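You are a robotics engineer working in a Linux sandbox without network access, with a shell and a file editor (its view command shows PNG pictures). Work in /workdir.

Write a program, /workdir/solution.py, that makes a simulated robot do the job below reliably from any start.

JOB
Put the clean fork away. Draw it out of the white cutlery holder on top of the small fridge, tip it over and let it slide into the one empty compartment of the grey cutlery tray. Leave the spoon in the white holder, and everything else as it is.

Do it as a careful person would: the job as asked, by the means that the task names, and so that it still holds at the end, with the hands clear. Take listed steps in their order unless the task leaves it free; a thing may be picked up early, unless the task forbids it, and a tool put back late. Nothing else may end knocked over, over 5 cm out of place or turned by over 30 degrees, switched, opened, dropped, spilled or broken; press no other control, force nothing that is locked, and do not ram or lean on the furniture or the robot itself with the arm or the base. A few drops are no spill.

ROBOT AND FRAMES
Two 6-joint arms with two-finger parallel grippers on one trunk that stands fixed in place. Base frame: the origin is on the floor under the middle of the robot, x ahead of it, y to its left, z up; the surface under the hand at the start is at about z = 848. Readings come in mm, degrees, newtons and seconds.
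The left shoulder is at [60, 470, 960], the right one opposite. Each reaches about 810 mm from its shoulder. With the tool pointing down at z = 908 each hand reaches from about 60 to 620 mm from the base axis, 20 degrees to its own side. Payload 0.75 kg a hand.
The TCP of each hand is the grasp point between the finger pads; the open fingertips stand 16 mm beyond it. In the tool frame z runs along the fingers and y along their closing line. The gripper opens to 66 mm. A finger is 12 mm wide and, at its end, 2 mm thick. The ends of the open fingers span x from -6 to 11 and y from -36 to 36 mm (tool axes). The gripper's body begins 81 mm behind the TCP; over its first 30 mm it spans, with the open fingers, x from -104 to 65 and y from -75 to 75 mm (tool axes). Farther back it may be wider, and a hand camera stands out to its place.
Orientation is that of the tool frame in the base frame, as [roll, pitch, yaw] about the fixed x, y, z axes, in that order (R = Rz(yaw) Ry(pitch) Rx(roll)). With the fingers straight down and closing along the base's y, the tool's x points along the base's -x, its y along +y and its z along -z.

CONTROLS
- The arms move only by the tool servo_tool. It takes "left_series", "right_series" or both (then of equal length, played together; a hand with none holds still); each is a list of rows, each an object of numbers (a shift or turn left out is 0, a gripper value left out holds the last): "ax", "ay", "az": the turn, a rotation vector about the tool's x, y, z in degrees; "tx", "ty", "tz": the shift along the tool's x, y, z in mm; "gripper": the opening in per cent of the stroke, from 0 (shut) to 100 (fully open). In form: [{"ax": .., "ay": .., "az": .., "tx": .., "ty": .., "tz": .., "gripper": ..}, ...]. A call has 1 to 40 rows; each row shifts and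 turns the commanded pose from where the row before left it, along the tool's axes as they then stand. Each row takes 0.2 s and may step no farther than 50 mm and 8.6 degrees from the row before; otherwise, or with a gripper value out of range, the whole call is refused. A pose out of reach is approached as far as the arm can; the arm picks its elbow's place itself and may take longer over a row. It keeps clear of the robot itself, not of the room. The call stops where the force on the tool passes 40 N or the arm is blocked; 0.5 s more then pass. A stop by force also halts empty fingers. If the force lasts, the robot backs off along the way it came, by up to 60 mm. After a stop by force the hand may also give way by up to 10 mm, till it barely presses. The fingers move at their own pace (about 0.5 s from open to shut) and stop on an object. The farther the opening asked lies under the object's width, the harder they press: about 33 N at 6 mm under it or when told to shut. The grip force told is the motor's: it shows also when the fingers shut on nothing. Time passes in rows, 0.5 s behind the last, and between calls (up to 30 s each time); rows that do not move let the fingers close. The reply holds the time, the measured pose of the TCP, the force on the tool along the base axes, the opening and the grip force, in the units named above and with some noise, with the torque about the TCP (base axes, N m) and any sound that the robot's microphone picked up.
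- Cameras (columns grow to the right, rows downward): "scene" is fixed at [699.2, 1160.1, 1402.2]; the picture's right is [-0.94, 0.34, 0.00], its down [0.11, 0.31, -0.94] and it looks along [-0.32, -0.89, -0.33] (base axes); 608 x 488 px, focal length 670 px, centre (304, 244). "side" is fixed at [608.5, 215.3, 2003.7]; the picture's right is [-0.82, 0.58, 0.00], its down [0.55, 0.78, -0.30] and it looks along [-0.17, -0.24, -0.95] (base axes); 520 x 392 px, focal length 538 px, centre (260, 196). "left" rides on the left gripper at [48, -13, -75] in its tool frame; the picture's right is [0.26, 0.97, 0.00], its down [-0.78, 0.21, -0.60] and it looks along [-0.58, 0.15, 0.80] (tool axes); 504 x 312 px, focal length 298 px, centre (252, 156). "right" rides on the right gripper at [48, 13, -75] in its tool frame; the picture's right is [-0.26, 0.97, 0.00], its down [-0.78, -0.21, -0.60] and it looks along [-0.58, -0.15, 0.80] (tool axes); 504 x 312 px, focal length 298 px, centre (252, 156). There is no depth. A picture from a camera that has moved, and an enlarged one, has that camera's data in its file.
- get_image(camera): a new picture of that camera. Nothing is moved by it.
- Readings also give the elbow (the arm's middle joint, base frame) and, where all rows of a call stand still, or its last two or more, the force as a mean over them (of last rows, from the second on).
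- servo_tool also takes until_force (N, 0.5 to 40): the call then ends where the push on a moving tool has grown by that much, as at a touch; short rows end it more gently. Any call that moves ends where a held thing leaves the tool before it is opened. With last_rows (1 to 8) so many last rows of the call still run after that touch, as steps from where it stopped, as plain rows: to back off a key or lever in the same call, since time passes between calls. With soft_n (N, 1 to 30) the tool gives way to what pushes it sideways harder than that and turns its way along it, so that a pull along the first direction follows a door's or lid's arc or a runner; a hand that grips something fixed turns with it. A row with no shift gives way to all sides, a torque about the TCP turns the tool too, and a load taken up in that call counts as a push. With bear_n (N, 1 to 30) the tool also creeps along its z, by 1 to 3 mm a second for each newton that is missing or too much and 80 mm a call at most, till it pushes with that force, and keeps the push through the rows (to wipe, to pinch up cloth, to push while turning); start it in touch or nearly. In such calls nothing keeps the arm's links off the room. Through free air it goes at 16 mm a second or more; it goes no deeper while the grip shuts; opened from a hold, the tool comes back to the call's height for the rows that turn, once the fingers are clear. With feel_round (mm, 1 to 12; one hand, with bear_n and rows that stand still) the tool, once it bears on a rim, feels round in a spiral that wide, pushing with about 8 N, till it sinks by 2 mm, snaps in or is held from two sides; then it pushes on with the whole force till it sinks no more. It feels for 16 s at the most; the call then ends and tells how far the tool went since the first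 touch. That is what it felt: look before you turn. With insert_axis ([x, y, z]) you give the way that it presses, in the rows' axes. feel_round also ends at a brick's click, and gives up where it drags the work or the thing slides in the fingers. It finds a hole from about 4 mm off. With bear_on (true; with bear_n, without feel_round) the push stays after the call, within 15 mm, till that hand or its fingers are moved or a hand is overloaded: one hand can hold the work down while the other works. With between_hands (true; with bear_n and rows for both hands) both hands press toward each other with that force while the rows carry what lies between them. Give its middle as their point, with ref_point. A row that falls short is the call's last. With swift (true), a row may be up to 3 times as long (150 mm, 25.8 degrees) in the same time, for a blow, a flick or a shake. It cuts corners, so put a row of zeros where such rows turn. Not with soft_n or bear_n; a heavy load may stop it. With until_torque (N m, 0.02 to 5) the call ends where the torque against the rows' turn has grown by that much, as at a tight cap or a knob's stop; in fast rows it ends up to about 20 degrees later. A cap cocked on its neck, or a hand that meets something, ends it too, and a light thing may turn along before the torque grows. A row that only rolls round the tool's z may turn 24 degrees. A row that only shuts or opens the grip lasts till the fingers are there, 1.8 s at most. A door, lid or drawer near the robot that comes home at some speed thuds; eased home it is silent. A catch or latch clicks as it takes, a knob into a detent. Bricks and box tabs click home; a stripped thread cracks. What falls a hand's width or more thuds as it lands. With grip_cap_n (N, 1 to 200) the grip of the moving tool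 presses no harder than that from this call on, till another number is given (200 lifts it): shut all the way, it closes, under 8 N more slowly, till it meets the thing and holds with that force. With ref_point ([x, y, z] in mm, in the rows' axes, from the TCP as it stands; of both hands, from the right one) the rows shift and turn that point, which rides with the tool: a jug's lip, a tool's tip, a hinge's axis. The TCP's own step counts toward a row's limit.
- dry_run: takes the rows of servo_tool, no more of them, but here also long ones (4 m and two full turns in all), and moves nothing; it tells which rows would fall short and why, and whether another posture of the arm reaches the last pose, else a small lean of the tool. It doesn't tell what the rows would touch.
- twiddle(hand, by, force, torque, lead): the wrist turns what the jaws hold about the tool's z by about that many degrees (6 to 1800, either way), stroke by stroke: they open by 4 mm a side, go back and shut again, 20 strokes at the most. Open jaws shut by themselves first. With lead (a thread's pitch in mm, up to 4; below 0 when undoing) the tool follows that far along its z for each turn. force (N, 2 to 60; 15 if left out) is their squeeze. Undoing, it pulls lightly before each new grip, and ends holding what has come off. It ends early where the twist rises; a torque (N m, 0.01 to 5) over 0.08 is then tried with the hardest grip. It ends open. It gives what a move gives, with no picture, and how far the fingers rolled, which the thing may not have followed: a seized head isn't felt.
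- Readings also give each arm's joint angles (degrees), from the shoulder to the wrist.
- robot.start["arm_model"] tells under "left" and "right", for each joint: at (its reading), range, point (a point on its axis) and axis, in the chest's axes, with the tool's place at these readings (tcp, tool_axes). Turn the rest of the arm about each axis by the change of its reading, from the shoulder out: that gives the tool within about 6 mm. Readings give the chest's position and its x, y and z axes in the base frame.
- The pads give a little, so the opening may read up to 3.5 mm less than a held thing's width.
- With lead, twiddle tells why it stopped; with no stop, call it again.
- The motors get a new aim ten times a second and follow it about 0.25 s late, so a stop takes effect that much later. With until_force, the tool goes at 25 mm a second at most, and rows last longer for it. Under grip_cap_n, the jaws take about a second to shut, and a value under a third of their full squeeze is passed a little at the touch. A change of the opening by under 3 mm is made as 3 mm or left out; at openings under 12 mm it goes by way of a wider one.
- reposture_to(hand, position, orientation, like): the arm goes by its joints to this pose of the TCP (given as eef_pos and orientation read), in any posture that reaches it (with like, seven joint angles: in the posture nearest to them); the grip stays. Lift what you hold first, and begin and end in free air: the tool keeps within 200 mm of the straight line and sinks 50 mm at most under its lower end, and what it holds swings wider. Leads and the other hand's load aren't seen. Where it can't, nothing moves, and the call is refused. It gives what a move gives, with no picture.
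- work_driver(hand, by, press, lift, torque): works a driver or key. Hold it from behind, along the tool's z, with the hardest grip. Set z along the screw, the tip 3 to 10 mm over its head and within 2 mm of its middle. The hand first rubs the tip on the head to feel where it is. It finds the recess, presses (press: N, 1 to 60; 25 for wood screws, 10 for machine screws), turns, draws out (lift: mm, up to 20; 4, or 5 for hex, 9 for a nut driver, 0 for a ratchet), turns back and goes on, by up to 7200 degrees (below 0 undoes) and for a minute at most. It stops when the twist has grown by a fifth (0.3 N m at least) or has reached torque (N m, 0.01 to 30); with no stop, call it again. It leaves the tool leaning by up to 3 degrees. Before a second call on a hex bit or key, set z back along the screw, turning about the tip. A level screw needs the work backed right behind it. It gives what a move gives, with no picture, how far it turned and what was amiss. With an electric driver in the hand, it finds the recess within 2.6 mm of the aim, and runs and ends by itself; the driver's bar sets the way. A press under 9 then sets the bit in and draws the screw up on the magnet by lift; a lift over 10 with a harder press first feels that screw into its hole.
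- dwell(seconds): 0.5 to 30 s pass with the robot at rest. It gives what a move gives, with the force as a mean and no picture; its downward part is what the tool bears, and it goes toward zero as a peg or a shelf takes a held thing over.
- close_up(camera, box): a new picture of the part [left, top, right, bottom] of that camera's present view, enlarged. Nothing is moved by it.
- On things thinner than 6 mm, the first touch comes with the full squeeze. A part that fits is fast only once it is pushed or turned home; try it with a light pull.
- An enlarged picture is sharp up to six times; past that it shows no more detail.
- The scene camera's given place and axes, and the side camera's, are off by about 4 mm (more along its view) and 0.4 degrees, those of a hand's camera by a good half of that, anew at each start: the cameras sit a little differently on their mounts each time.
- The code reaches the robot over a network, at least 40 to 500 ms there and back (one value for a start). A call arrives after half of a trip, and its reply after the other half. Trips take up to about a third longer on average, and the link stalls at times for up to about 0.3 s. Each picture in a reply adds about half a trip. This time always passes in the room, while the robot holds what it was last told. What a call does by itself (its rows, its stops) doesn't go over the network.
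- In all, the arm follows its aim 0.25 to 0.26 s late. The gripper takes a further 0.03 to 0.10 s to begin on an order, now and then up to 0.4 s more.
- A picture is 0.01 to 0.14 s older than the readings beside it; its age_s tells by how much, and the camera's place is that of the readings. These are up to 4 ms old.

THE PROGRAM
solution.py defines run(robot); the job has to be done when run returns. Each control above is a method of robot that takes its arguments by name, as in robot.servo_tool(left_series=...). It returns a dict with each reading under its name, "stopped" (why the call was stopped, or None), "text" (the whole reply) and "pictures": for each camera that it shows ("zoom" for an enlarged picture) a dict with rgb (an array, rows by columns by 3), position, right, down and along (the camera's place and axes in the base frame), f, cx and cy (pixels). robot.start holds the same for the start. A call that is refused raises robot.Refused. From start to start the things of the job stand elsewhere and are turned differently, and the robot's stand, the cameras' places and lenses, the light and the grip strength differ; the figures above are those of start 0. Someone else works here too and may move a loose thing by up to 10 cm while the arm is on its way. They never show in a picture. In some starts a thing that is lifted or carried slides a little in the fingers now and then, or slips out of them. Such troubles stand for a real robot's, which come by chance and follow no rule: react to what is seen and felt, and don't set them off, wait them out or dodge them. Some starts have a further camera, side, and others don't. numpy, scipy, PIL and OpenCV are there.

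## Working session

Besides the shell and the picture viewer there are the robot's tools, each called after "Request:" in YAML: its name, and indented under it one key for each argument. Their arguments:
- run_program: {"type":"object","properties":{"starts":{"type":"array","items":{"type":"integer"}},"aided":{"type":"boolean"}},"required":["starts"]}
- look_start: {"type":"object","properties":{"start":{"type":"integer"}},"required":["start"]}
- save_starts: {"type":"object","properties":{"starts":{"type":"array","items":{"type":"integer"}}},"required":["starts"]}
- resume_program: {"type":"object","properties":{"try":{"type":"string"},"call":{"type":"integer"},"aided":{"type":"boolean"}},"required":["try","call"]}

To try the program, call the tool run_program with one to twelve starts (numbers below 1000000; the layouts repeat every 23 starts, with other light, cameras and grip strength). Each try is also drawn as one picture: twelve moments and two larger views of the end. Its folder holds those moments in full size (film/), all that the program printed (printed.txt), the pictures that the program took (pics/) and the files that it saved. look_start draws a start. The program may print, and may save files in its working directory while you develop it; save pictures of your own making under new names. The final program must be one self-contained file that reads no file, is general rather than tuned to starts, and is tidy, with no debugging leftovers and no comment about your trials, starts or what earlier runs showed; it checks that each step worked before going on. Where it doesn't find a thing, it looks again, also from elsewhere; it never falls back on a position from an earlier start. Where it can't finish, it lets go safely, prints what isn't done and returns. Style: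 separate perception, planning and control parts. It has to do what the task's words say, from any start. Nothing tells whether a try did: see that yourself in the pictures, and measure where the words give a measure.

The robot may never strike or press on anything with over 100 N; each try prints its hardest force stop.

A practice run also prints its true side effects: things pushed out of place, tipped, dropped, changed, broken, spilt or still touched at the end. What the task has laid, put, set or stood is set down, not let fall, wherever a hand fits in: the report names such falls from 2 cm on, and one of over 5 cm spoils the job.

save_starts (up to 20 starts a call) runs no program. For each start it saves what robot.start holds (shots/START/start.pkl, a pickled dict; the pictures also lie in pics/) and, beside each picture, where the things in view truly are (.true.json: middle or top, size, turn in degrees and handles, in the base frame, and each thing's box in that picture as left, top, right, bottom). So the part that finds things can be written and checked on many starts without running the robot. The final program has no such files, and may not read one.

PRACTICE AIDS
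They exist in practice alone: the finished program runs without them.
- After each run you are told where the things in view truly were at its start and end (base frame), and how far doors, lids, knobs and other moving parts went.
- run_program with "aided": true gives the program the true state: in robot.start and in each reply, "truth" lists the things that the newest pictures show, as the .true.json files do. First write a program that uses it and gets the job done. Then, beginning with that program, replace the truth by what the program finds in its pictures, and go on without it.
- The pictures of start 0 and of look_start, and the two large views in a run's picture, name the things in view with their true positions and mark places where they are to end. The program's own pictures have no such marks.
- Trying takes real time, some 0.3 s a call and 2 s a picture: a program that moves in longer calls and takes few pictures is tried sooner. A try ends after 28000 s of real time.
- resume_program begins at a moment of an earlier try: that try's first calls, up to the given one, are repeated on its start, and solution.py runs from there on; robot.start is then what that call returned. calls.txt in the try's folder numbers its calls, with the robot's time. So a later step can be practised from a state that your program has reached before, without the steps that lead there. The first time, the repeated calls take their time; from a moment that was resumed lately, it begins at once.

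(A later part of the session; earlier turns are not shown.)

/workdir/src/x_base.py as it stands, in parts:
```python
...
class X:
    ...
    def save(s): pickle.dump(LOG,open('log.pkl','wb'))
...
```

Request:
run_program:
  starts: [3001,3002,3003,3004,3005,3006,3007,3008,3009,3010,3011,3012]

```text
start 3001: the program ran to its end; ended at 97 s after 58 calls; force stops 0; side effects: none; picture: runs/027_start3001/film.png
truly, at the start (base frame, mm): fork middle [601.0, 36.0, 947.0], turned 160.0 degrees; cutlery tray top [640.0, -222.0, 854.0], turned 90.0 degrees; tablespoon middle [599.0, -5.0, 951.0], turned -175.0 degrees; bottle opener middle [465.0, -350.0, 866.0], turned 94.0 degrees; teaspoon middle [581.0, -101.0, 861.0], turned 180.0 degrees; spoon middle [627.0, -297.0, 863.0], turned 179.0 degrees; cutlery tray middle [607.0, -270.0, 870.0], turned 90.0 degrees; spoon middle [657.0, -340.0, 863.0], turned -179.0 degrees; spoon middle [641.0, -378.0, 885.0], turned 89.0 degrees; cutlery holder middle [607.0, 10.0, 917.0], turned 90.0 degrees; teaspoon middle [697.0, -152.0, 861.0], turned -180.0 degrees; teaspoon middle [699.0, -122.0, 861.0], turned -180.0 degrees
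truly, at the end (base frame, mm): fork middle [640.0, -214.0, 861.0], turned -2.0 degrees; cutlery tray top [640.0, -222.0, 854.0], turned 90.0 degrees; tablespoon middle [599.0, -6.0, 951.0], turned -172.0 degrees; bottle opener middle [465.0, -350.0, 866.0], turned 94.0 degrees; cutlery tray middle [607.0, -270.0, 870.0], turned 90.0 degrees; spoon middle [627.0, -297.0, 863.0], turned 179.0 degrees; teaspoon middle [581.0, -101.0, 861.0], turned 180.0 degrees; spoon middle [657.0, -340.0, 863.0], turned -179.0 degrees; spoon middle [641.0, -378.0, 885.0], turned 89.0 degrees; teaspoon middle [697.0, -152.0, 861.0], turned -180.0 degrees; teaspoon middle [699.0, -122.0, 861.0], turned -180.0 degrees; cutlery holder middle [607.0, 11.0, 917.0], turned 89.0 degrees
The fork lies in the compartment that was empty.

start 3002: the program ran to its end; ended at 110 s after 74 calls; force stops 0; side effects: none; picture: runs/027_start3002/film.png
truly, at the start (base frame, mm): fork middle [561.0, 86.0, 947.0], turned 160.0 degrees; cutlery tray top [600.0, -172.0, 854.0], turned 90.0 degrees; tablespoon middle [559.0, 45.0, 951.0], turned -175.0 degrees; bottle opener middle [425.0, -300.0, 866.0], turned 94.0 degrees; teaspoon middle [541.0, -51.0, 861.0], turned -180.0 degrees; spoon middle [587.0, -247.0, 863.0], turned 179.0 degrees; cutlery tray middle [567.0, -220.0, 870.0], turned 90.0 degrees; cutlery holder middle [567.0, 60.0, 917.0], turned 90.0 degrees; spoon middle [617.0, -290.0, 863.0], turned -179.0 degrees; spoon middle [601.0, -328.0, 885.0], turned 89.0 degrees; teaspoon middle [657.0, -102.0, 861.0], turned -180.0 degrees; teaspoon middle [659.0, -72.0, 861.0], turned -180.0 degrees
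truly, at the end (base frame, mm): fork middle [597.0, -173.0, 861.0], turned 5.0 degrees; cutlery tray top [600.0, -172.0, 854.0], turned 90.0 degrees; tablespoon middle [559.0, 45.0, 951.0], turned -175.0 degrees; bottle opener middle [425.0, -300.0, 866.0], turned 94.0 degrees; spoon middle [587.0, -247.0, 863.0], turned 179.0 degrees; cutlery tray middle [567.0, -220.0, 870.0], turned 90.0 degrees; teaspoon middle [541.0, -51.0, 861.0], turned -180.0 degrees; spoon middle [617.0, -290.0, 863.0], turned -179.0 degrees; spoon middle [600.0, -328.0, 885.0], turned 89.0 degrees; teaspoon middle [657.0, -102.0, 861.0], turned -180.0 degrees; teaspoon middle [659.0, -72.0, 861.0], turned -180.0 degrees; cutlery holder middle [567.0, 60.0, 917.0], turned 90.0 degrees
The fork lies in the compartment that was empty.

start 3003: the program ran to its end; ended at 126 s after 62 calls; force stops 0; side effects: none; picture: runs/027_start3003/film.png
truly, at the start (base frame, mm): fork middle [607.0, 86.0, 947.0], turned 160.0 degrees; cutlery tray top [646.0, -172.0, 854.0], turned 90.0 degrees; tablespoon middle [605.0, 45.0, 951.0], turned -175.0 degrees; bottle opener middle [471.0, -300.0, 866.0], turned 94.0 degrees; teaspoon middle [587.0, -51.0, 861.0], turned 180.0 degrees; spoon middle [633.0, -247.0, 863.0], turned 179.0 degrees; cutlery tray middle [613.0, -220.0, 870.0], turned 90.0 degrees; spoon middle [663.0, -290.0, 863.0], turned -179.0 degrees; cutlery holder middle [613.0, 60.0, 917.0], turned 90.0 degrees; spoon middle [647.0, -328.0, 885.0], turned 89.0 degrees; teaspoon middle [703.0, -102.0, 861.0], turned -180.0 degrees; teaspoon middle [705.0, -72.0, 861.0], turned -180.0 degrees
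truly, at the end (base frame, mm): fork middle [647.0, -166.0, 861.0], turned 3.0 degrees; cutlery tray top [646.0, -172.0, 854.0], turned 90.0 degrees; tablespoon middle [605.0, 45.0, 951.0], turned -175.0 degrees; bottle opener middle [471.0, -300.0, 866.0], turned 94.0 degrees; cutlery tray middle [613.0, -220.0, 870.0], turned 90.0 degrees; spoon middle [633.0, -247.0, 863.0], turned 179.0 degrees; teaspoon middle [587.0, -51.0, 861.0], turned 180.0 degrees; spoon middle [663.0, -290.0, 863.0], turned -179.0 degrees; spoon middle [647.0, -328.0, 885.0], turned 89.0 degrees; teaspoon middle [703.0, -102.0, 861.0], turned -180.0 degrees; teaspoon middle [705.0, -72.0, 861.0], turned -180.0 degrees; cutlery holder middle [613.0, 60.0, 917.0], turned 90.0 degrees
The fork lies in the compartment that was empty.

start 3004: the program ran to its end; ended at 99 s after 54 calls; force stops 0; side effects: none; picture: runs/027_start3004/film.png
truly, at the start (base frame, mm): fork middle [644.0, 136.0, 947.0], turned 160.0 degrees; cutlery tray top [683.0, -122.0, 854.0], turned 90.0 degrees; tablespoon middle [642.0, 95.0, 951.0], turned -175.0 degrees; bottle opener middle [508.0, -250.0, 866.0], turned 94.0 degrees; cutlery holder middle [650.0, 110.0, 917.0], turned 90.0 degrees; teaspoon middle [624.0, -1.0, 861.0], turned 180.0 degrees; spoon middle [670.0, -197.0, 863.0], turned 179.0 degrees; cutlery tray middle [650.0, -170.0, 870.0], turned 90.0 degrees
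truly, at the end (base frame, mm): fork middle [661.0, -109.0, 861.0], turned 2.0 degrees; cutlery tray top [683.0, -122.0, 854.0], turned 90.0 degrees; tablespoon middle [641.0, 95.0, 951.0], turned -176.0 degrees; bottle opener middle [508.0, -250.0, 866.0], turned 94.0 degrees; cutlery tray middle [650.0, -170.0, 870.0], turned 90.0 degrees; spoon middle [670.0, -197.0, 863.0], turned 179.0 degrees; teaspoon middle [624.0, -1.0, 861.0], turned 180.0 degrees; spoon middle [700.0, -240.0, 863.0], turned -179.0 degrees; spoon middle [684.0, -278.0, 885.0], turned 89.0 degrees; teaspoon middle [740.0, -52.0, 861.0], turned -180.0 degrees; teaspoon middle [742.0, -22.0, 861.0], turned -180.0 degrees; cutlery holder middle [649.0, 111.0, 917.0], turned 89.0 degrees
The fork lies in the compartment that was empty.

start 3005: the program ran to its end; ended at 95 s after 57 calls; force stops 0; side effects: none; picture: runs/027_start3005/film.png
truly, at the start (base frame, mm): fork middle [535.0, 136.0, 947.0], turned 160.0 degrees; cutlery tray top [574.0, -122.0, 854.0], turned 90.0 degrees; tablespoon middle [533.0, 95.0, 951.0], turned -175.0 degrees; bottle opener middle [399.0, -250.0, 866.0], turned 94.0 degrees; teaspoon middle [515.0, -1.0, 861.0], turned 180.0 degrees; cutlery tray middle [541.0, -170.0, 870.0], turned 90.0 degrees; spoon middle [561.0, -197.0, 863.0], turned 179.0 degrees; cutlery holder middle [541.0, 110.0, 917.0], turned 90.0 degrees; spoon middle [591.0, -240.0, 863.0], turned -179.0 degrees; spoon middle [575.0, -278.0, 885.0], turned 89.0 degrees; teaspoon middle [631.0, -52.0, 861.0], turned -180.0 degrees; teaspoon middle [633.0, -22.0, 861.0], turned -180.0 degrees
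truly, at the end (base frame, mm): fork middle [563.0, -111.0, 861.0], turned 3.0 degrees; cutlery tray top [574.0, -123.0, 854.0], turned 90.0 degrees; tablespoon middle [533.0, 96.0, 951.0], turned -176.0 degrees; bottle opener middle [399.0, -251.0, 866.0], turned 94.0 degrees; spoon middle [561.0, -198.0, 863.0], turned 179.0 degrees; cutlery tray middle [541.0, -171.0, 870.0], turned 90.0 degrees; teaspoon middle [515.0, -2.0, 861.0], turned -180.0 degrees; spoon middle [591.0, -241.0, 863.0], turned -179.0 degrees; spoon middle [574.0, -279.0, 885.0], turned 89.0 degrees; teaspoon middle [631.0, -53.0, 861.0], turned -180.0 degrees; teaspoon middle [633.0, -23.0, 861.0], turned -180.0 degrees; cutlery holder middle [541.0, 111.0, 917.0], turned 89.0 degrees
The fork lies in the compartment that was empty.

start 3006: the program ran to its end; ended at 91 s after 55 calls; force stops 0; side effects: none; picture: runs/027_start3006/film.png
truly, at the start (base frame, mm): fork middle [603.0, 36.0, 947.0], turned 160.0 degrees; cutlery tray top [642.0, -222.0, 854.0], turned 90.0 degrees; tablespoon middle [601.0, -5.0, 951.0], turned -175.0 degrees; bottle opener middle [467.0, -350.0, 866.0], turned 94.0 degrees; teaspoon middle [583.0, -101.0, 861.0], turned 180.0 degrees; spoon middle [629.0, -297.0, 863.0], turned 179.0 degrees; cutlery tray middle [609.0, -270.0, 870.0], turned 90.0 degrees; spoon middle [659.0, -340.0, 863.0], turned -179.0 degrees; spoon middle [643.0, -378.0, 885.0], turned 89.0 degrees; cutlery holder middle [609.0, 10.0, 917.0], turned 90.0 degrees; teaspoon middle [699.0, -152.0, 861.0], turned -180.0 degrees; teaspoon middle [701.0, -122.0, 861.0], turned -180.0 degrees
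truly, at the end (base frame, mm): fork middle [641.0, -213.0, 861.0], turned 5.0 degrees; cutlery tray top [642.0, -222.0, 854.0], turned 90.0 degrees; tablespoon middle [606.0, -9.0, 950.0], turned -167.0 degrees; bottle opener middle [467.0, -350.0, 866.0], turned 94.0 degrees; cutlery tray middle [609.0, -270.0, 870.0], turned 90.0 degrees; spoon middle [629.0, -297.0, 863.0], turned 179.0 degrees; teaspoon middle [583.0, -101.0, 861.0], turned 180.0 degrees; spoon middle [659.0, -340.0, 863.0], turned -179.0 degrees; spoon middle [643.0, -378.0, 885.0], turned 89.0 degrees; teaspoon middle [699.0, -152.0, 861.0], turned -180.0 degrees; teaspoon middle [701.0, -122.0, 861.0], turned -180.0 degrees; cutlery holder middle [614.0, 10.0, 917.0], turned 91.0 degrees
The fork lies in the compartment that was empty.

start 3007: the program ran to its end; ended at 118 s after 57 calls; force stops 0; side effects: none; picture: runs/027_start3007/film.png
truly, at the start (base frame, mm): fork middle [562.0, 136.0, 947.0], turned 160.0 degrees; cutlery tray top [601.0, -122.0, 854.0], turned 90.0 degrees; tablespoon middle [560.0, 95.0, 951.0], turned -175.0 degrees; bottle opener middle [426.0, -250.0, 866.0], turned 94.0 degrees; teaspoon middle [542.0, -1.0, 861.0], turned 180.0 degrees; spoon middle [588.0, -197.0, 863.0], turned 179.0 degrees; cutlery tray middle [568.0, -170.0, 870.0], turned 90.0 degrees; cutlery holder middle [568.0, 110.0, 917.0], turned 90.0 degrees; spoon middle [618.0, -240.0, 863.0], turned -179.0 degrees; spoon middle [602.0, -278.0, 885.0], turned 89.0 degrees; teaspoon middle [658.0, -52.0, 861.0], turned -180.0 degrees; teaspoon middle [660.0, -22.0, 861.0], turned -180.0 degrees
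truly, at the end (base frame, mm): fork middle [592.0, -108.0, 861.0], turned -2.0 degrees; cutlery tray top [600.0, -127.0, 854.0], turned 90.0 degrees; tablespoon middle [560.0, 95.0, 951.0], turned -175.0 degrees; bottle opener middle [426.0, -254.0, 866.0], turned 94.0 degrees; cutlery tray middle [567.0, -175.0, 870.0], turned 90.0 degrees; spoon middle [587.0, -201.0, 863.0], turned 179.0 degrees; teaspoon middle [541.0, -4.0, 861.0], turned -180.0 degrees; spoon middle [618.0, -244.0, 863.0], turned -179.0 degrees; spoon middle [602.0, -283.0, 885.0], turned 89.0 degrees; teaspoon middle [657.0, -54.0, 861.0], turned -180.0 degrees; teaspoon middle [659.0, -24.0, 861.0], turned -180.0 degrees; cutlery holder middle [568.0, 110.0, 917.0], turned 90.0 degrees
truly, parts that move: light switch rocker turns from -7 (shut) to 7 (open) degrees: 7 at the start, 7 to 7 on the way, 7 at the end
The fork lies in the compartment that was empty.

start 3008: the program ran to its end; ended at 94 s after 59 calls; force stops 0; side effects: none; picture: runs/027_start3008/film.png
truly, at the start (base frame, mm): fork middle [547.0, 136.0, 947.0], turned 160.0 degrees; cutlery tray top [586.0, -122.0, 854.0], turned 90.0 degrees; tablespoon middle [545.0, 95.0, 951.0], turned -175.0 degrees; cutlery holder middle [553.0, 110.0, 917.0], turned 90.0 degrees; bottle opener middle [411.0, -250.0, 866.0], turned 94.0 degrees; teaspoon middle [527.0, -1.0, 861.0], turned -180.0 degrees; cutlery tray middle [553.0, -170.0, 870.0], turned 90.0 degrees; spoon middle [573.0, -197.0, 863.0], turned 179.0 degrees; spoon middle [603.0, -240.0, 863.0], turned -179.0 degrees; spoon middle [587.0, -278.0, 885.0], turned 89.0 degrees; teaspoon middle [643.0, -52.0, 861.0], turned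 -180.0 degrees; teaspoon middle [645.0, -22.0, 861.0], turned -180.0 degrees
truly, at the end (base frame, mm): fork middle [584.0, -120.0, 861.0], turned -1.0 degrees; cutlery tray top [586.0, -122.0, 854.0], turned 90.0 degrees; tablespoon middle [545.0, 95.0, 951.0], turned -176.0 degrees; bottle opener middle [411.0, -250.0, 866.0], turned 94.0 degrees; spoon middle [573.0, -197.0, 863.0], turned 179.0 degrees; cutlery tray middle [553.0, -170.0, 870.0], turned 90.0 degrees; teaspoon middle [527.0, -1.0, 861.0], turned -180.0 degrees; spoon middle [603.0, -240.0, 863.0], turned -179.0 degrees; spoon middle [587.0, -278.0, 885.0], turned 89.0 degrees; teaspoon middle [643.0, -52.0, 861.0], turned -180.0 degrees; teaspoon middle [645.0, -22.0, 861.0], turned -180.0 degrees; cutlery holder middle [552.0, 111.0, 917.0], turned 89.0 degrees
The fork lies in the compartment that was empty.

start 3009: the program ran to its end; ended at 89 s after 55 calls; force stops 0; side effects: none; picture: runs/027_start3009/film.png
truly, at the start (base frame, mm): fork middle [535.0, 136.0, 947.0], turned 160.0 degrees; cutlery tray top [574.0, -122.0, 854.0], turned 90.0 degrees; tablespoon middle [533.0, 95.0, 951.0], turned -175.0 degrees; bottle opener middle [399.0, -250.0, 866.0], turned 94.0 degrees; teaspoon middle [515.0, -1.0, 861.0], turned 180.0 degrees; spoon middle [561.0, -197.0, 863.0], turned 179.0 degrees; cutlery tray middle [541.0, -170.0, 870.0], turned 90.0 degrees; spoon middle [591.0, -240.0, 863.0], turned -179.0 degrees; spoon middle [575.0, -278.0, 885.0], turned 89.0 degrees; cutlery holder middle [541.0, 110.0, 917.0], turned 90.0 degrees; teaspoon middle [631.0, -52.0, 861.0], turned -180.0 degrees; teaspoon middle [633.0, -22.0, 861.0],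 turned -180.0 degrees
truly, at the end (base frame, mm): fork middle [566.0, -119.0, 861.0], turned 2.0 degrees; cutlery tray top [574.0, -125.0, 854.0], turned 90.0 degrees; tablespoon middle [533.0, 95.0, 951.0], turned -175.0 degrees; bottle opener middle [399.0, -253.0, 866.0], turned 94.0 degrees; spoon middle [561.0, -200.0, 863.0], turned 179.0 degrees; cutlery tray middle [541.0, -173.0, 870.0], turned 90.0 degrees; teaspoon middle [514.0, -4.0, 861.0], turned -180.0 degrees; spoon middle [591.0, -243.0, 863.0], turned -179.0 degrees; spoon middle [575.0, -281.0, 885.0], turned 89.0 degrees; teaspoon middle [630.0, -54.0, 861.0], turned -180.0 degrees; teaspoon middle [632.0, -25.0, 861.0], turned -180.0 degrees; cutlery holder middle [541.0, 110.0, 917.0], turned 90.0 degrees
The fork lies in the compartment that was empty.

start 3010: the program ran to its end; ended at 102 s after 58 calls; force stops 0; side effects: none; picture: runs/027_start3010/film.png
truly, at the start (base frame, mm): fork middle [603.0, 36.0, 947.0], turned 160.0 degrees; cutlery tray top [642.0, -222.0, 854.0], turned 90.0 degrees; tablespoon middle [601.0, -5.0, 951.0], turned -175.0 degrees; bottle opener middle [467.0, -350.0, 866.0], turned 94.0 degrees; spoon middle [629.0, -297.0, 863.0], turned 179.0 degrees; cutlery tray middle [609.0, -270.0, 870.0], turned 90.0 degrees; teaspoon middle [583.0, -101.0, 861.0], turned 180.0 degrees; spoon middle [659.0, -340.0, 863.0], turned -179.0 degrees; spoon middle [643.0, -378.0, 885.0], turned 89.0 degrees; teaspoon middle [699.0, -152.0, 861.0], turned -180.0 degrees; cutlery holder middle [609.0, 10.0, 917.0], turned 90.0 degrees; teaspoon middle [701.0, -122.0, 861.0], turned -180.0 degrees
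truly, at the end (base frame, mm): fork middle [636.0, -217.0, 861.0], turned 1.0 degrees; cutlery tray top [642.0, -222.0, 854.0], turned 90.0 degrees; tablespoon middle [600.0, -4.0, 951.0], turned -173.0 degrees; bottle opener middle [467.0, -350.0, 866.0], turned 94.0 degrees; cutlery tray middle [609.0, -270.0, 870.0], turned 90.0 degrees; spoon middle [629.0, -297.0, 863.0], turned 179.0 degrees; teaspoon middle [583.0, -101.0, 861.0], turned 180.0 degrees; spoon middle [659.0, -340.0, 863.0], turned -179.0 degrees; spoon middle [643.0, -378.0, 885.0], turned 89.0 degrees; teaspoon middle [699.0, -152.0, 861.0], turned -180.0 degrees; teaspoon middle [701.0, -122.0, 861.0], turned -180.0 degrees; cutlery holder middle [608.0, 13.0, 917.0], turned 90.0 degrees
The fork lies in the compartment that was empty.

start 3011: the program ran to its end; ended at 114 s after 53 calls; force stops 0; side effects: none; picture: runs/027_start3011/film.png
truly, at the start (base frame, mm): fork middle [562.0, 136.0, 947.0], turned 160.0 degrees; cutlery tray top [601.0, -122.0, 854.0], turned 90.0 degrees; tablespoon middle [560.0, 95.0, 951.0], turned -175.0 degrees; bottle opener middle [426.0, -250.0, 866.0], turned 94.0 degrees; teaspoon middle [542.0, -1.0, 861.0], turned -180.0 degrees; spoon middle [588.0, -197.0, 863.0], turned 179.0 degrees; cutlery tray middle [568.0, -170.0, 870.0], turned 90.0 degrees; cutlery holder middle [568.0, 110.0, 917.0], turned 90.0 degrees; spoon middle [618.0, -240.0, 863.0], turned -179.0 degrees; spoon middle [602.0, -278.0, 885.0], turned 89.0 degrees; teaspoon middle [658.0, -52.0, 861.0], turned -180.0 degrees; teaspoon middle [660.0, -22.0, 861.0], turned -180.0 degrees
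truly, at the end (base frame, mm): fork middle [598.0, -121.0, 861.0], turned 4.0 degrees; cutlery tray top [601.0, -122.0, 854.0], turned 90.0 degrees; tablespoon middle [559.0, 95.0, 951.0], turned -175.0 degrees; bottle opener middle [426.0, -250.0, 866.0], turned 94.0 degrees; spoon middle [588.0, -197.0, 863.0], turned 179.0 degrees; cutlery tray middle [568.0, -170.0, 870.0], turned 90.0 degrees; teaspoon middle [542.0, -1.0, 861.0], turned -180.0 degrees; spoon middle [618.0, -240.0, 863.0], turned -179.0 degrees; spoon middle [602.0, -278.0, 885.0], turned 89.0 degrees; teaspoon middle [658.0, -52.0, 861.0], turned -180.0 degrees; teaspoon middle [660.0, -22.0, 861.0], turned -180.0 degrees; cutlery holder middle [567.0, 111.0, 917.0], turned 90.0 degrees
The fork lies in the compartment that was empty.

start 3012: the program ran to its end; ended at 96 s after 60 calls; force stops 0; side effects: none; picture: runs/027_start3012/film.png
truly, at the start (base frame, mm): fork middle [547.0, 136.0, 947.0], turned 160.0 degrees; cutlery tray top [586.0, -122.0, 854.0], turned 90.0 degrees; tablespoon middle [545.0, 95.0, 951.0], turned -175.0 degrees; bottle opener middle [411.0, -250.0, 866.0], turned 94.0 degrees; teaspoon middle [527.0, -1.0, 861.0], turned 180.0 degrees; cutlery tray middle [553.0, -170.0, 870.0], turned 90.0 degrees; spoon middle [573.0, -197.0, 863.0], turned 179.0 degrees; cutlery holder middle [553.0, 110.0, 917.0], turned 90.0 degrees; spoon middle [603.0, -240.0, 863.0], turned -179.0 degrees; spoon middle [587.0, -278.0, 885.0], turned 89.0 degrees; teaspoon middle [643.0, -52.0, 861.0], turned -180.0 degrees; teaspoon middle [645.0, -22.0, 861.0], turned -180.0 degrees
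truly, at the end (base frame, mm): fork middle [578.0, -112.0, 861.0], turned -1.0 degrees; cutlery tray top [586.0, -122.0, 854.0], turned 90.0 degrees; tablespoon middle [544.0, 95.0, 951.0], turned -176.0 degrees; bottle opener middle [411.0, -250.0, 866.0], turned 94.0 degrees; cutlery tray middle [553.0, -170.0, 870.0], turned 90.0 degrees; spoon middle [573.0, -197.0, 863.0], turned 179.0 degrees; teaspoon middle [527.0, -1.0, 861.0], turned 180.0 degrees; spoon middle [603.0, -240.0, 863.0], turned -179.0 degrees; spoon middle [587.0, -278.0, 885.0], turned 89.0 degrees; teaspoon middle [643.0, -52.0, 861.0], turned -180.0 degrees; teaspoon middle [645.0, -22.0, 861.0], turned -180.0 degrees; cutlery holder middle [552.0, 110.0, 917.0], turned 89.0 degrees
The fork lies in the compartment that was empty.
```

View /workdir/runs/027_start3007/film.png

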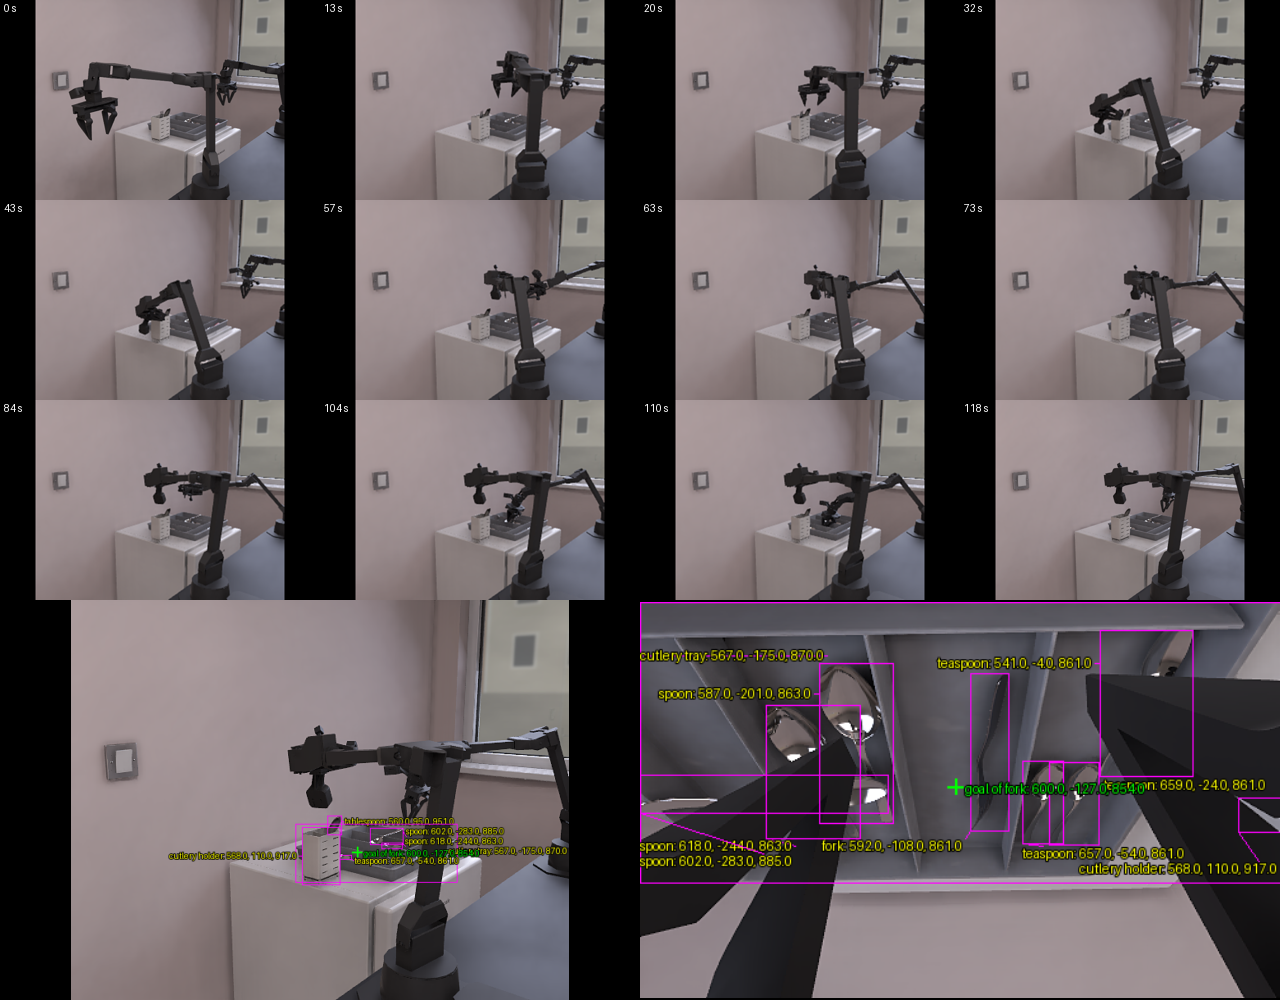

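Request:
run_program:
  starts: [3013,3014,3015,3016,3017,3018,3019,3020,3021,3022,3023,3024]

```text
start 3013: the program ran to its end; ended at 94 s after 58 calls; force stops 0; side effects: none; picture: runs/028_start3013/film.png
truly, at the start (base frame, mm): fork middle [530.0, 136.0, 947.0], turned 160.0 degrees; cutlery tray top [569.0, -122.0, 854.0], turned 90.0 degrees; tablespoon middle [528.0, 95.0, 951.0], turned -175.0 degrees; bottle opener middle [394.0, -250.0, 866.0], turned 94.0 degrees; teaspoon middle [510.0, -1.0, 861.0], turned 180.0 degrees; cutlery tray middle [536.0, -170.0, 870.0], turned 90.0 degrees; spoon middle [556.0, -197.0, 863.0], turned 179.0 degrees; cutlery holder middle [536.0, 110.0, 917.0], turned 90.0 degrees; spoon middle [586.0, -240.0, 863.0], turned -179.0 degrees; spoon middle [570.0, -278.0, 885.0], turned 89.0 degrees; teaspoon middle [626.0, -52.0, 861.0], turned -180.0 degrees; teaspoon middle [628.0, -22.0, 861.0], turned -180.0 degrees
truly, at the end (base frame, mm): fork middle [566.0, -109.0, 861.0], turned 2.0 degrees; cutlery tray top [569.0, -122.0, 854.0], turned 90.0 degrees; tablespoon middle [527.0, 95.0, 951.0], turned -176.0 degrees; bottle opener middle [394.0, -250.0, 866.0], turned 94.0 degrees; cutlery tray middle [536.0, -170.0, 870.0], turned 90.0 degrees; spoon middle [556.0, -197.0, 863.0], turned 179.0 degrees; teaspoon middle [510.0, -1.0, 861.0], turned 180.0 degrees; spoon middle [586.0, -240.0, 863.0], turned -179.0 degrees; spoon middle [570.0, -278.0, 885.0], turned 89.0 degrees; teaspoon middle [626.0, -52.0, 861.0], turned -180.0 degrees; teaspoon middle [628.0, -22.0, 861.0], turned -180.0 degrees; cutlery holder middle [535.0, 111.0, 917.0], turned 89.0 degrees
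The fork lies in the compartment that was empty.

start 3014: the program ran to its end; ended at 112 s after 59 calls; force stops 0; side effects: none; picture: runs/028_start3014/film.png
truly, at the start (base frame, mm): fork middle [522.0, 136.0, 947.0], turned 160.0 degrees; cutlery tray top [561.0, -122.0, 854.0], turned 90.0 degrees; tablespoon middle [520.0, 95.0, 951.0], turned -175.0 degrees; bottle opener middle [386.0, -250.0, 866.0], turned 94.0 degrees; teaspoon middle [502.0, -1.0, 861.0], turned -180.0 degrees; spoon middle [548.0, -197.0, 863.0], turned 179.0 degrees; cutlery tray middle [528.0, -170.0, 870.0], turned 90.0 degrees; spoon middle [578.0, -240.0, 863.0], turned -179.0 degrees; cutlery holder middle [528.0, 110.0, 917.0], turned 90.0 degrees; spoon middle [562.0, -278.0, 885.0], turned 89.0 degrees; teaspoon middle [618.0, -52.0, 861.0], turned -180.0 degrees; teaspoon middle [620.0, -22.0, 861.0], turned -180.0 degrees
truly, at the end (base frame, mm): fork middle [559.0, -107.0, 861.0], turned 6.0 degrees; cutlery tray top [560.0, -123.0, 854.0], turned 90.0 degrees; tablespoon middle [520.0, 95.0, 951.0], turned -175.0 degrees; bottle opener middle [386.0, -251.0, 866.0], turned 94.0 degrees; cutlery tray middle [528.0, -170.0, 870.0], turned 90.0 degrees; spoon middle [548.0, -197.0, 863.0], turned 179.0 degrees; teaspoon middle [501.0, -1.0, 861.0], turned -180.0 degrees; spoon middle [578.0, -240.0, 863.0], turned -179.0 degrees; spoon middle [561.0, -278.0, 885.0], turned 89.0 degrees; teaspoon middle [617.0, -52.0, 861.0], turned -180.0 degrees; teaspoon middle [619.0, -22.0, 861.0], turned -180.0 degrees; cutlery holder middle [528.0, 110.0, 917.0], turned 90.0 degrees
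The fork lies in the compartment that was empty.

start 3015: the program ran to its end; ended at 104 s after 62 calls; force stops 0; side effects: none; picture: runs/028_start3015/film.png
truly, at the start (base frame, mm): fork middle [509.0, 86.0, 947.0], turned 160.0 degrees; cutlery tray top [548.0, -172.0, 854.0], turned 90.0 degrees; tablespoon middle [507.0, 45.0, 951.0], turned -175.0 degrees; bottle opener middle [373.0, -300.0, 866.0], turned 94.0 degrees; teaspoon middle [489.0, -51.0, 861.0], turned 180.0 degrees; cutlery tray middle [515.0, -220.0, 870.0], turned 90.0 degrees; spoon middle [535.0, -247.0, 863.0], turned 179.0 degrees; cutlery holder middle [515.0, 60.0, 917.0], turned 90.0 degrees; spoon middle [565.0, -290.0, 863.0], turned -179.0 degrees; spoon middle [549.0, -328.0, 885.0], turned 89.0 degrees; teaspoon middle [605.0, -102.0, 861.0], turned -180.0 degrees; teaspoon middle [607.0, -72.0, 861.0], turned -180.0 degrees
truly, at the end (base frame, mm): fork middle [552.0, -166.0, 861.0], turned 3.0 degrees; cutlery tray top [548.0, -172.0, 854.0], turned 90.0 degrees; tablespoon middle [507.0, 45.0, 951.0], turned -175.0 degrees; bottle opener middle [373.0, -300.0, 866.0], turned 94.0 degrees; cutlery tray middle [515.0, -220.0, 870.0], turned 90.0 degrees; spoon middle [535.0, -247.0, 863.0], turned 179.0 degrees; teaspoon middle [489.0, -51.0, 861.0], turned 180.0 degrees; spoon middle [565.0, -290.0, 863.0], turned -179.0 degrees; spoon middle [549.0, -328.0, 885.0], turned 89.0 degrees; teaspoon middle [605.0, -102.0, 861.0], turned -180.0 degrees; teaspoon middle [607.0, -72.0, 861.0], turned -180.0 degrees; cutlery holder middle [515.0, 60.0, 917.0], turned 90.0 degrees
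The fork lies in the compartment that was empty.

start 3016: the program ran to its end; ended at 99 s after 67 calls; force stops 0; side effects: none; picture: runs/028_start3016/film.png
truly, at the start (base frame, mm): fork middle [606.0, 174.0, 941.0], turned 152.0 degrees; cutlery tray top [643.0, -90.0, 854.0], turned 90.0 degrees; tablespoon middle [602.0, 137.0, 948.0], turned 172.0 degrees; bottle opener middle [468.0, -218.0, 866.0], turned 94.0 degrees; teaspoon middle [584.0, 31.0, 861.0], turned 180.0 degrees; spoon middle [630.0, -165.0, 863.0], turned 179.0 degrees; cutlery tray middle [610.0, -138.0, 870.0], turned 90.0 degrees; spoon middle [660.0, -208.0, 863.0], turned -179.0 degrees; spoon middle [644.0, -246.0, 885.0], turned 89.0 degrees; cutlery holder middle [610.0, 147.0, 914.0], turned 90.0 degrees
truly, at the end (base frame, mm): fork middle [623.0, -86.0, 861.0], turned 4.0 degrees; cutlery tray top [643.0, -90.0, 854.0], turned 90.0 degrees; tablespoon middle [602.0, 137.0, 948.0], turned 172.0 degrees; bottle opener middle [468.0, -218.0, 866.0], turned 94.0 degrees; spoon middle [630.0, -165.0, 863.0], turned 179.0 degrees; cutlery tray middle [610.0, -138.0, 870.0], turned 90.0 degrees; teaspoon middle [584.0, 31.0, 861.0], turned 180.0 degrees; spoon middle [660.0, -208.0, 863.0], turned -179.0 degrees; spoon middle [644.0, -246.0, 885.0], turned 89.0 degrees; teaspoon middle [700.0, -20.0, 861.0], turned -180.0 degrees; teaspoon middle [702.0, 10.0, 861.0], turned -180.0 degrees; cutlery holder middle [610.0, 147.0, 914.0], turned 90.0 degrees
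truly, parts that move: light switch rocker turns from -7 (shut) to 7 (open) degrees: 7 at the start, 7 to 7 on the way, 7 at the end
The fork lies in the compartment that was empty.

start 3017: the program ran to its end; ended at 96 s after 57 calls; force stops 0; side effects: none; picture: runs/028_start3017/film.png
truly, at the start (base frame, mm): fork middle [532.0, 86.0, 947.0], turned 160.0 degrees; cutlery tray top [571.0, -172.0, 854.0], turned 90.0 degrees; tablespoon middle [530.0, 45.0, 951.0], turned -175.0 degrees; bottle opener middle [396.0, -300.0, 866.0], turned 94.0 degrees; teaspoon middle [512.0, -51.0, 861.0], turned 180.0 degrees; spoon middle [558.0, -247.0, 863.0], turned 179.0 degrees; cutlery tray middle [538.0, -220.0, 870.0], turned 90.0 degrees; spoon middle [588.0, -290.0, 863.0], turned -179.0 degrees; spoon middle [572.0, -328.0, 885.0], turned 89.0 degrees; cutlery holder middle [538.0, 60.0, 917.0], turned 90.0 degrees; teaspoon middle [628.0, -102.0, 861.0], turned -180.0 degrees; teaspoon middle [630.0, -72.0, 861.0], turned -180.0 degrees
truly, at the end (base frame, mm): fork middle [571.0, -168.0, 861.0], turned 1.0 degrees; cutlery tray top [571.0, -172.0, 854.0], turned 90.0 degrees; tablespoon middle [529.0, 45.0, 951.0], turned -175.0 degrees; bottle opener middle [396.0, -300.0, 866.0], turned 94.0 degrees; cutlery tray middle [538.0, -220.0, 870.0], turned 90.0 degrees; spoon middle [558.0, -247.0, 863.0], turned 179.0 degrees; teaspoon middle [512.0, -51.0, 861.0], turned 180.0 degrees; spoon middle [588.0, -290.0, 863.0], turned -179.0 degrees; spoon middle [572.0, -328.0, 885.0], turned 89.0 degrees; teaspoon middle [628.0, -102.0, 861.0], turned -180.0 degrees; teaspoon middle [630.0, -72.0, 861.0], turned -180.0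 degrees; cutlery holder middle [537.0, 61.0, 917.0], turned 90.0 degrees
The fork lies in the compartment that was empty.

start 3018: the program ran to its end; ended at 95 s after 57 calls; force stops 0; side effects: none; picture: runs/028_start3018/film.png
truly, at the start (base frame, mm): fork middle [639.0, 86.0, 947.0], turned 160.0 degrees; cutlery tray top [678.0, -172.0, 854.0], turned 90.0 degrees; tablespoon middle [637.0, 45.0, 951.0], turned -175.0 degrees; bottle opener middle [503.0, -300.0, 866.0], turned 94.0 degrees; teaspoon middle [619.0, -51.0, 861.0], turned 180.0 degrees; spoon middle [665.0, -247.0, 863.0], turned 179.0 degrees; cutlery tray middle [645.0, -220.0, 870.0], turned 90.0 degrees; spoon middle [695.0, -290.0, 863.0], turned -179.0 degrees; spoon middle [679.0, -328.0, 885.0], turned 89.0 degrees; cutlery holder middle [645.0, 60.0, 917.0], turned 90.0 degrees
truly, at the end (base frame, mm): fork middle [655.0, -164.0, 861.0], turned 2.0 degrees; cutlery tray top [678.0, -172.0, 854.0], turned 90.0 degrees; tablespoon middle [635.0, 46.0, 951.0], turned -174.0 degrees; bottle opener middle [503.0, -300.0, 866.0], turned 94.0 degrees; cutlery tray middle [645.0, -220.0, 870.0], turned 90.0 degrees; spoon middle [665.0, -247.0, 863.0], turned 179.0 degrees; teaspoon middle [619.0, -51.0, 861.0], turned 180.0 degrees; spoon middle [695.0, -290.0, 863.0], turned -179.0 degrees; spoon middle [679.0, -328.0, 885.0], turned 89.0 degrees; teaspoon middle [735.0, -102.0, 861.0], turned -180.0 degrees; teaspoon middle [737.0, -72.0, 861.0], turned -180.0 degrees; cutlery holder middle [643.0, 62.0, 917.0], turned 91.0 degrees
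The fork lies in the compartment that was empty.

start 3019: the program ran to its end; ended at 100 s after 52 calls; force stops 0; side effects: none; picture: runs/028_start3019/film.png
truly, at the start (base frame, mm): fork middle [512.0, 86.0, 947.0], turned 160.0 degrees; cutlery tray top [551.0, -172.0, 854.0], turned 90.0 degrees; tablespoon middle [510.0, 45.0, 951.0], turned -175.0 degrees; bottle opener middle [376.0, -300.0, 866.0], turned 94.0 degrees; teaspoon middle [492.0, -51.0, 861.0], turned 180.0 degrees; spoon middle [538.0, -247.0, 863.0], turned 179.0 degrees; cutlery tray middle [518.0, -220.0, 870.0], turned 90.0 degrees; spoon middle [568.0, -290.0, 863.0], turned -179.0 degrees; spoon middle [552.0, -328.0, 885.0], turned 89.0 degrees; cutlery holder middle [518.0, 60.0, 917.0], turned 90.0 degrees; teaspoon middle [608.0, -102.0, 861.0], turned -180.0 degrees; teaspoon middle [610.0, -72.0, 861.0], turned -180.0 degrees
truly, at the end (base frame, mm): fork middle [553.0, -168.0, 861.0], turned 1.0 degrees; cutlery tray top [551.0, -172.0, 854.0], turned 90.0 degrees; tablespoon middle [510.0, 45.0, 951.0], turned -175.0 degrees; bottle opener middle [376.0, -300.0, 866.0], turned 94.0 degrees; cutlery tray middle [518.0, -220.0, 870.0], turned 90.0 degrees; spoon middle [538.0, -247.0, 863.0], turned 179.0 degrees; teaspoon middle [492.0, -51.0, 861.0], turned 180.0 degrees; spoon middle [568.0, -290.0, 863.0], turned -179.0 degrees; spoon middle [552.0, -328.0, 885.0], turned 89.0 degrees; teaspoon middle [608.0, -102.0, 861.0], turned -180.0 degrees; teaspoon middle [610.0, -72.0, 861.0], turned -180.0 degrees; cutlery holder middle [518.0, 60.0, 917.0], turned 90.0 degrees
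The fork lies in the compartment that was empty.

start 3020: the program ran to its end; ended at 108 s after 70 calls; force stops 0; side effects: none; picture: runs/028_start3020/film.png
truly, at the start (base frame, mm): fork middle [606.0, 173.0, 941.0], turned 153.0 degrees; cutlery tray top [643.0, -91.0, 854.0], turned 90.0 degrees; tablespoon middle [603.0, 136.0, 948.0], turned 173.0 degrees; bottle opener middle [468.0, -219.0, 866.0], turned 94.0 degrees; teaspoon middle [584.0, 30.0, 861.0], turned 180.0 degrees; spoon middle [630.0, -166.0, 863.0], turned 179.0 degrees; cutlery tray middle [610.0, -139.0, 870.0], turned 90.0 degrees; spoon middle [660.0, -209.0, 863.0], turned -179.0 degrees; spoon middle [644.0, -247.0, 885.0], turned 89.0 degrees; cutlery holder middle [610.0, 146.0, 914.0], turned 90.0 degrees
truly, at the end (base frame, mm): fork middle [627.0, -89.0, 861.0], turned 2.0 degrees; cutlery tray top [641.0, -97.0, 854.0], turned 90.0 degrees; tablespoon middle [602.0, 136.0, 948.0], turned 173.0 degrees; bottle opener middle [467.0, -225.0, 866.0], turned 94.0 degrees; spoon middle [628.0, -171.0, 863.0], turned 179.0 degrees; cutlery tray middle [608.0, -145.0, 870.0], turned 90.0 degrees; teaspoon middle [582.0, 25.0, 861.0], turned -180.0 degrees; spoon middle [658.0, -217.0, 863.0], turned -179.0 degrees; spoon middle [643.0, -253.0, 885.0], turned 89.0 degrees; teaspoon middle [698.0, -26.0, 861.0], turned -180.0 degrees; teaspoon middle [700.0, 4.0, 861.0], turned -180.0 degrees; cutlery holder middle [610.0, 146.0, 914.0], turned 90.0 degrees
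truly, parts that move: light switch rocker turns from -7 (shut) to 7 (open) degrees: 7 at the start, 7 to 7 on the way, 7 at the end
The fork lies in the compartment that was empty.

start 3021: the program ran to its end; ended at 110 s after 60 calls; force stops 0; side effects: none; picture: runs/028_start3021/film.png
truly, at the start (base frame, mm): fork middle [639.0, 136.0, 947.0], turned 160.0 degrees; cutlery tray top [678.0, -122.0, 854.0], turned 90.0 degrees; tablespoon middle [637.0, 95.0, 951.0], turned -175.0 degrees; bottle opener middle [503.0, -250.0, 866.0], turned 94.0 degrees; teaspoon middle [619.0, -1.0, 861.0], turned -180.0 degrees; cutlery holder middle [645.0, 110.0, 917.0], turned 90.0 degrees; spoon middle [665.0, -197.0, 863.0], turned 179.0 degrees; cutlery tray middle [645.0, -170.0, 870.0], turned 90.0 degrees
truly, at the end (base frame, mm): fork middle [657.0, -109.0, 861.0], turned -1.0 degrees; cutlery tray top [678.0, -122.0, 854.0], turned 90.0 degrees; tablespoon middle [636.0, 96.0, 951.0], turned -176.0 degrees; bottle opener middle [503.0, -250.0, 866.0], turned 94.0 degrees; cutlery tray middle [645.0, -170.0, 870.0], turned 90.0 degrees; spoon middle [665.0, -197.0, 863.0], turned 179.0 degrees; teaspoon middle [619.0, -1.0, 861.0], turned -180.0 degrees; spoon middle [695.0, -240.0, 863.0], turned -179.0 degrees; spoon middle [679.0, -278.0, 885.0], turned 89.0 degrees; teaspoon middle [735.0, -52.0, 861.0], turned -180.0 degrees; teaspoon middle [737.0, -22.0, 861.0], turned -180.0 degrees; cutlery holder middle [644.0, 111.0, 917.0], turned 89.0 degrees
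The fork lies in the compartment that was empty.

start 3022: the program ran to its end; ended at 121 s after 60 calls; force stops 0; side effects: none; picture: runs/028_start3022/film.png
truly, at the start (base frame, mm): fork middle [574.0, 86.0, 947.0], turned 160.0 degrees; cutlery tray top [613.0, -172.0, 854.0], turned 90.0 degrees; tablespoon middle [572.0, 45.0, 951.0], turned -175.0 degrees; bottle opener middle [438.0, -300.0, 866.0], turned 94.0 degrees; teaspoon middle [554.0, -51.0, 861.0], turned 180.0 degrees; spoon middle [600.0, -247.0, 863.0], turned 179.0 degrees; cutlery tray middle [580.0, -220.0, 870.0], turned 90.0 degrees; spoon middle [630.0, -290.0, 863.0], turned -179.0 degrees; spoon middle [614.0, -328.0, 885.0], turned 89.0 degrees; cutlery holder middle [580.0, 60.0, 917.0], turned 90.0 degrees; teaspoon middle [670.0, -102.0, 861.0], turned -180.0 degrees; teaspoon middle [672.0, -72.0, 861.0], turned -180.0 degrees
truly, at the end (base frame, mm): fork middle [600.0, -165.0, 861.0], turned 4.0 degrees; cutlery tray top [613.0, -172.0, 854.0], turned 90.0 degrees; tablespoon middle [571.0, 46.0, 951.0], turned -177.0 degrees; bottle opener middle [438.0, -300.0, 866.0], turned 94.0 degrees; spoon middle [600.0, -247.0, 863.0], turned 179.0 degrees; cutlery tray middle [580.0, -220.0, 870.0], turned 90.0 degrees; teaspoon middle [554.0, -51.0, 861.0], turned -180.0 degrees; spoon middle [630.0, -290.0, 863.0], turned -179.0 degrees; spoon middle [613.0, -328.0, 885.0], turned 89.0 degrees; teaspoon middle [670.0, -102.0, 861.0], turned -180.0 degrees; teaspoon middle [672.0, -72.0, 861.0], turned -180.0 degrees; cutlery holder middle [579.0, 60.0, 917.0], turned 89.0 degrees
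The fork lies in the compartment that was empty.

start 3023: the program ran to its end; ended at 114 s after 60 calls; force stops 0; side effects: none; picture: runs/028_start3023/film.png
truly, at the start (base frame, mm): fork middle [604.0, 43.0, 947.0], turned 160.0 degrees; cutlery tray top [643.0, -215.0, 854.0], turned 90.0 degrees; tablespoon middle [602.0, 2.0, 951.0], turned -175.0 degrees; bottle opener middle [468.0, -343.0, 866.0], turned 94.0 degrees; spoon middle [630.0, -290.0, 863.0], turned 179.0 degrees; cutlery tray middle [610.0, -263.0, 870.0], turned 90.0 degrees; spoon middle [660.0, -333.0, 863.0], turned -179.0 degrees; spoon middle [644.0, -371.0, 885.0], turned 89.0 degrees; teaspoon middle [584.0, -94.0, 861.0], turned -180.0 degrees; teaspoon middle [700.0, -145.0, 861.0], turned -180.0 degrees; teaspoon middle [702.0, -115.0, 861.0], turned -180.0 degrees; cutlery holder middle [610.0, 17.0, 917.0], turned 90.0 degrees
truly, at the end (base frame, mm): fork middle [633.0, -199.0, 861.0], turned 3.0 degrees; cutlery tray top [643.0, -215.0, 854.0], turned 90.0 degrees; tablespoon middle [603.0, 0.0, 951.0], turned -171.0 degrees; bottle opener middle [468.0, -343.0, 866.0], turned 94.0 degrees; cutlery tray middle [610.0, -263.0, 870.0], turned 90.0 degrees; spoon middle [630.0, -290.0, 863.0], turned 179.0 degrees; teaspoon middle [584.0, -94.0, 861.0], turned -180.0 degrees; spoon middle [660.0, -333.0, 863.0], turned -179.0 degrees; spoon middle [644.0, -371.0, 885.0], turned 89.0 degrees; teaspoon middle [700.0, -145.0, 861.0], turned -180.0 degrees; teaspoon middle [702.0, -115.0, 861.0], turned -180.0 degrees; cutlery holder middle [610.0, 18.0, 917.0], turned 90.0 degrees
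The fork lies in the compartment that was empty.

start 3024: the program ran to its end; ended at 83 s after 53 calls; force stops 0; side effects: none; picture: runs/028_start3024/film.png
truly, at the start (base frame, mm): fork middle [601.0, 36.0, 947.0], turned 160.0 degrees; cutlery tray top [640.0, -222.0, 854.0], turned 90.0 degrees; tablespoon middle [599.0, -5.0, 951.0], turned -175.0 degrees; bottle opener middle [465.0, -350.0, 866.0], turned 94.0 degrees; teaspoon middle [581.0, -101.0, 861.0], turned 180.0 degrees; cutlery holder middle [607.0, 10.0, 917.0], turned 90.0 degrees; cutlery tray middle [607.0, -270.0, 870.0], turned 90.0 degrees; spoon middle [627.0, -297.0, 863.0], turned 179.0 degrees; spoon middle [657.0, -340.0, 863.0], turned -179.0 degrees; spoon middle [641.0, -378.0, 885.0], turned 89.0 degrees; teaspoon middle [697.0, -152.0, 861.0], turned -180.0 degrees; teaspoon middle [699.0, -122.0, 861.0], turned -180.0 degrees
truly, at the end (base frame, mm): fork middle [635.0, -214.0, 861.0], turned 2.0 degrees; cutlery tray top [640.0, -222.0, 854.0], turned 90.0 degrees; tablespoon middle [597.0, -4.0, 951.0], turned -177.0 degrees; bottle opener middle [465.0, -350.0, 866.0], turned 94.0 degrees; cutlery tray middle [607.0, -270.0, 870.0], turned 90.0 degrees; spoon middle [627.0, -297.0, 863.0], turned 179.0 degrees; teaspoon middle [581.0, -101.0, 861.0], turned 180.0 degrees; spoon middle [657.0, -340.0, 863.0], turned -179.0 degrees; spoon middle [641.0, -378.0, 885.0], turned 89.0 degrees; teaspoon middle [697.0, -152.0, 861.0], turned -180.0 degrees; teaspoon middle [699.0, -122.0, 861.0], turned -180.0 degrees; cutlery holder middle [605.0, 12.0, 917.0], turned 88.0 degrees
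The fork lies in the compartment that was empty.
```

```bash
cd /workdir && ls runs/028_start3020/pics | tail -4 && python3 - <<'E'
import glob, numpy as np
from PIL import Image, ImageDraw
tiles=[]
for d in sorted(glob.glob('runs/027_start*')+glob.glob('runs/028_start*')):
    z=sorted(glob.glob(d+'/pics/*zoom*.png'))[-1]
    im=Image.open(z).convert('RGB'); im.thumbnail((320,240))
    t=Image.new('RGB',(320,240)); t.paste(im,(0,0)); ImageDraw.Draw(t).text((3,3),d[-4:],fill=(255,255,0)); tiles.append(t)
for k in range(2):
    M=Image.new('RGB',(1280,720))
    for i,t in enumerate(tiles[12*k:12*k+12]): M.paste(t,(320*(i%4),240*(i//4)))
    M.save(f'v/final_zoom{k}.png')
E
grep -h Setback runs/027_*/printed.txt runs/028_*/printed.txt | wc -l; cp solution.py old/final_b.py
```

```text
083_right.json
083_right.png
084_zoom.json
084_zoom.png
0
```

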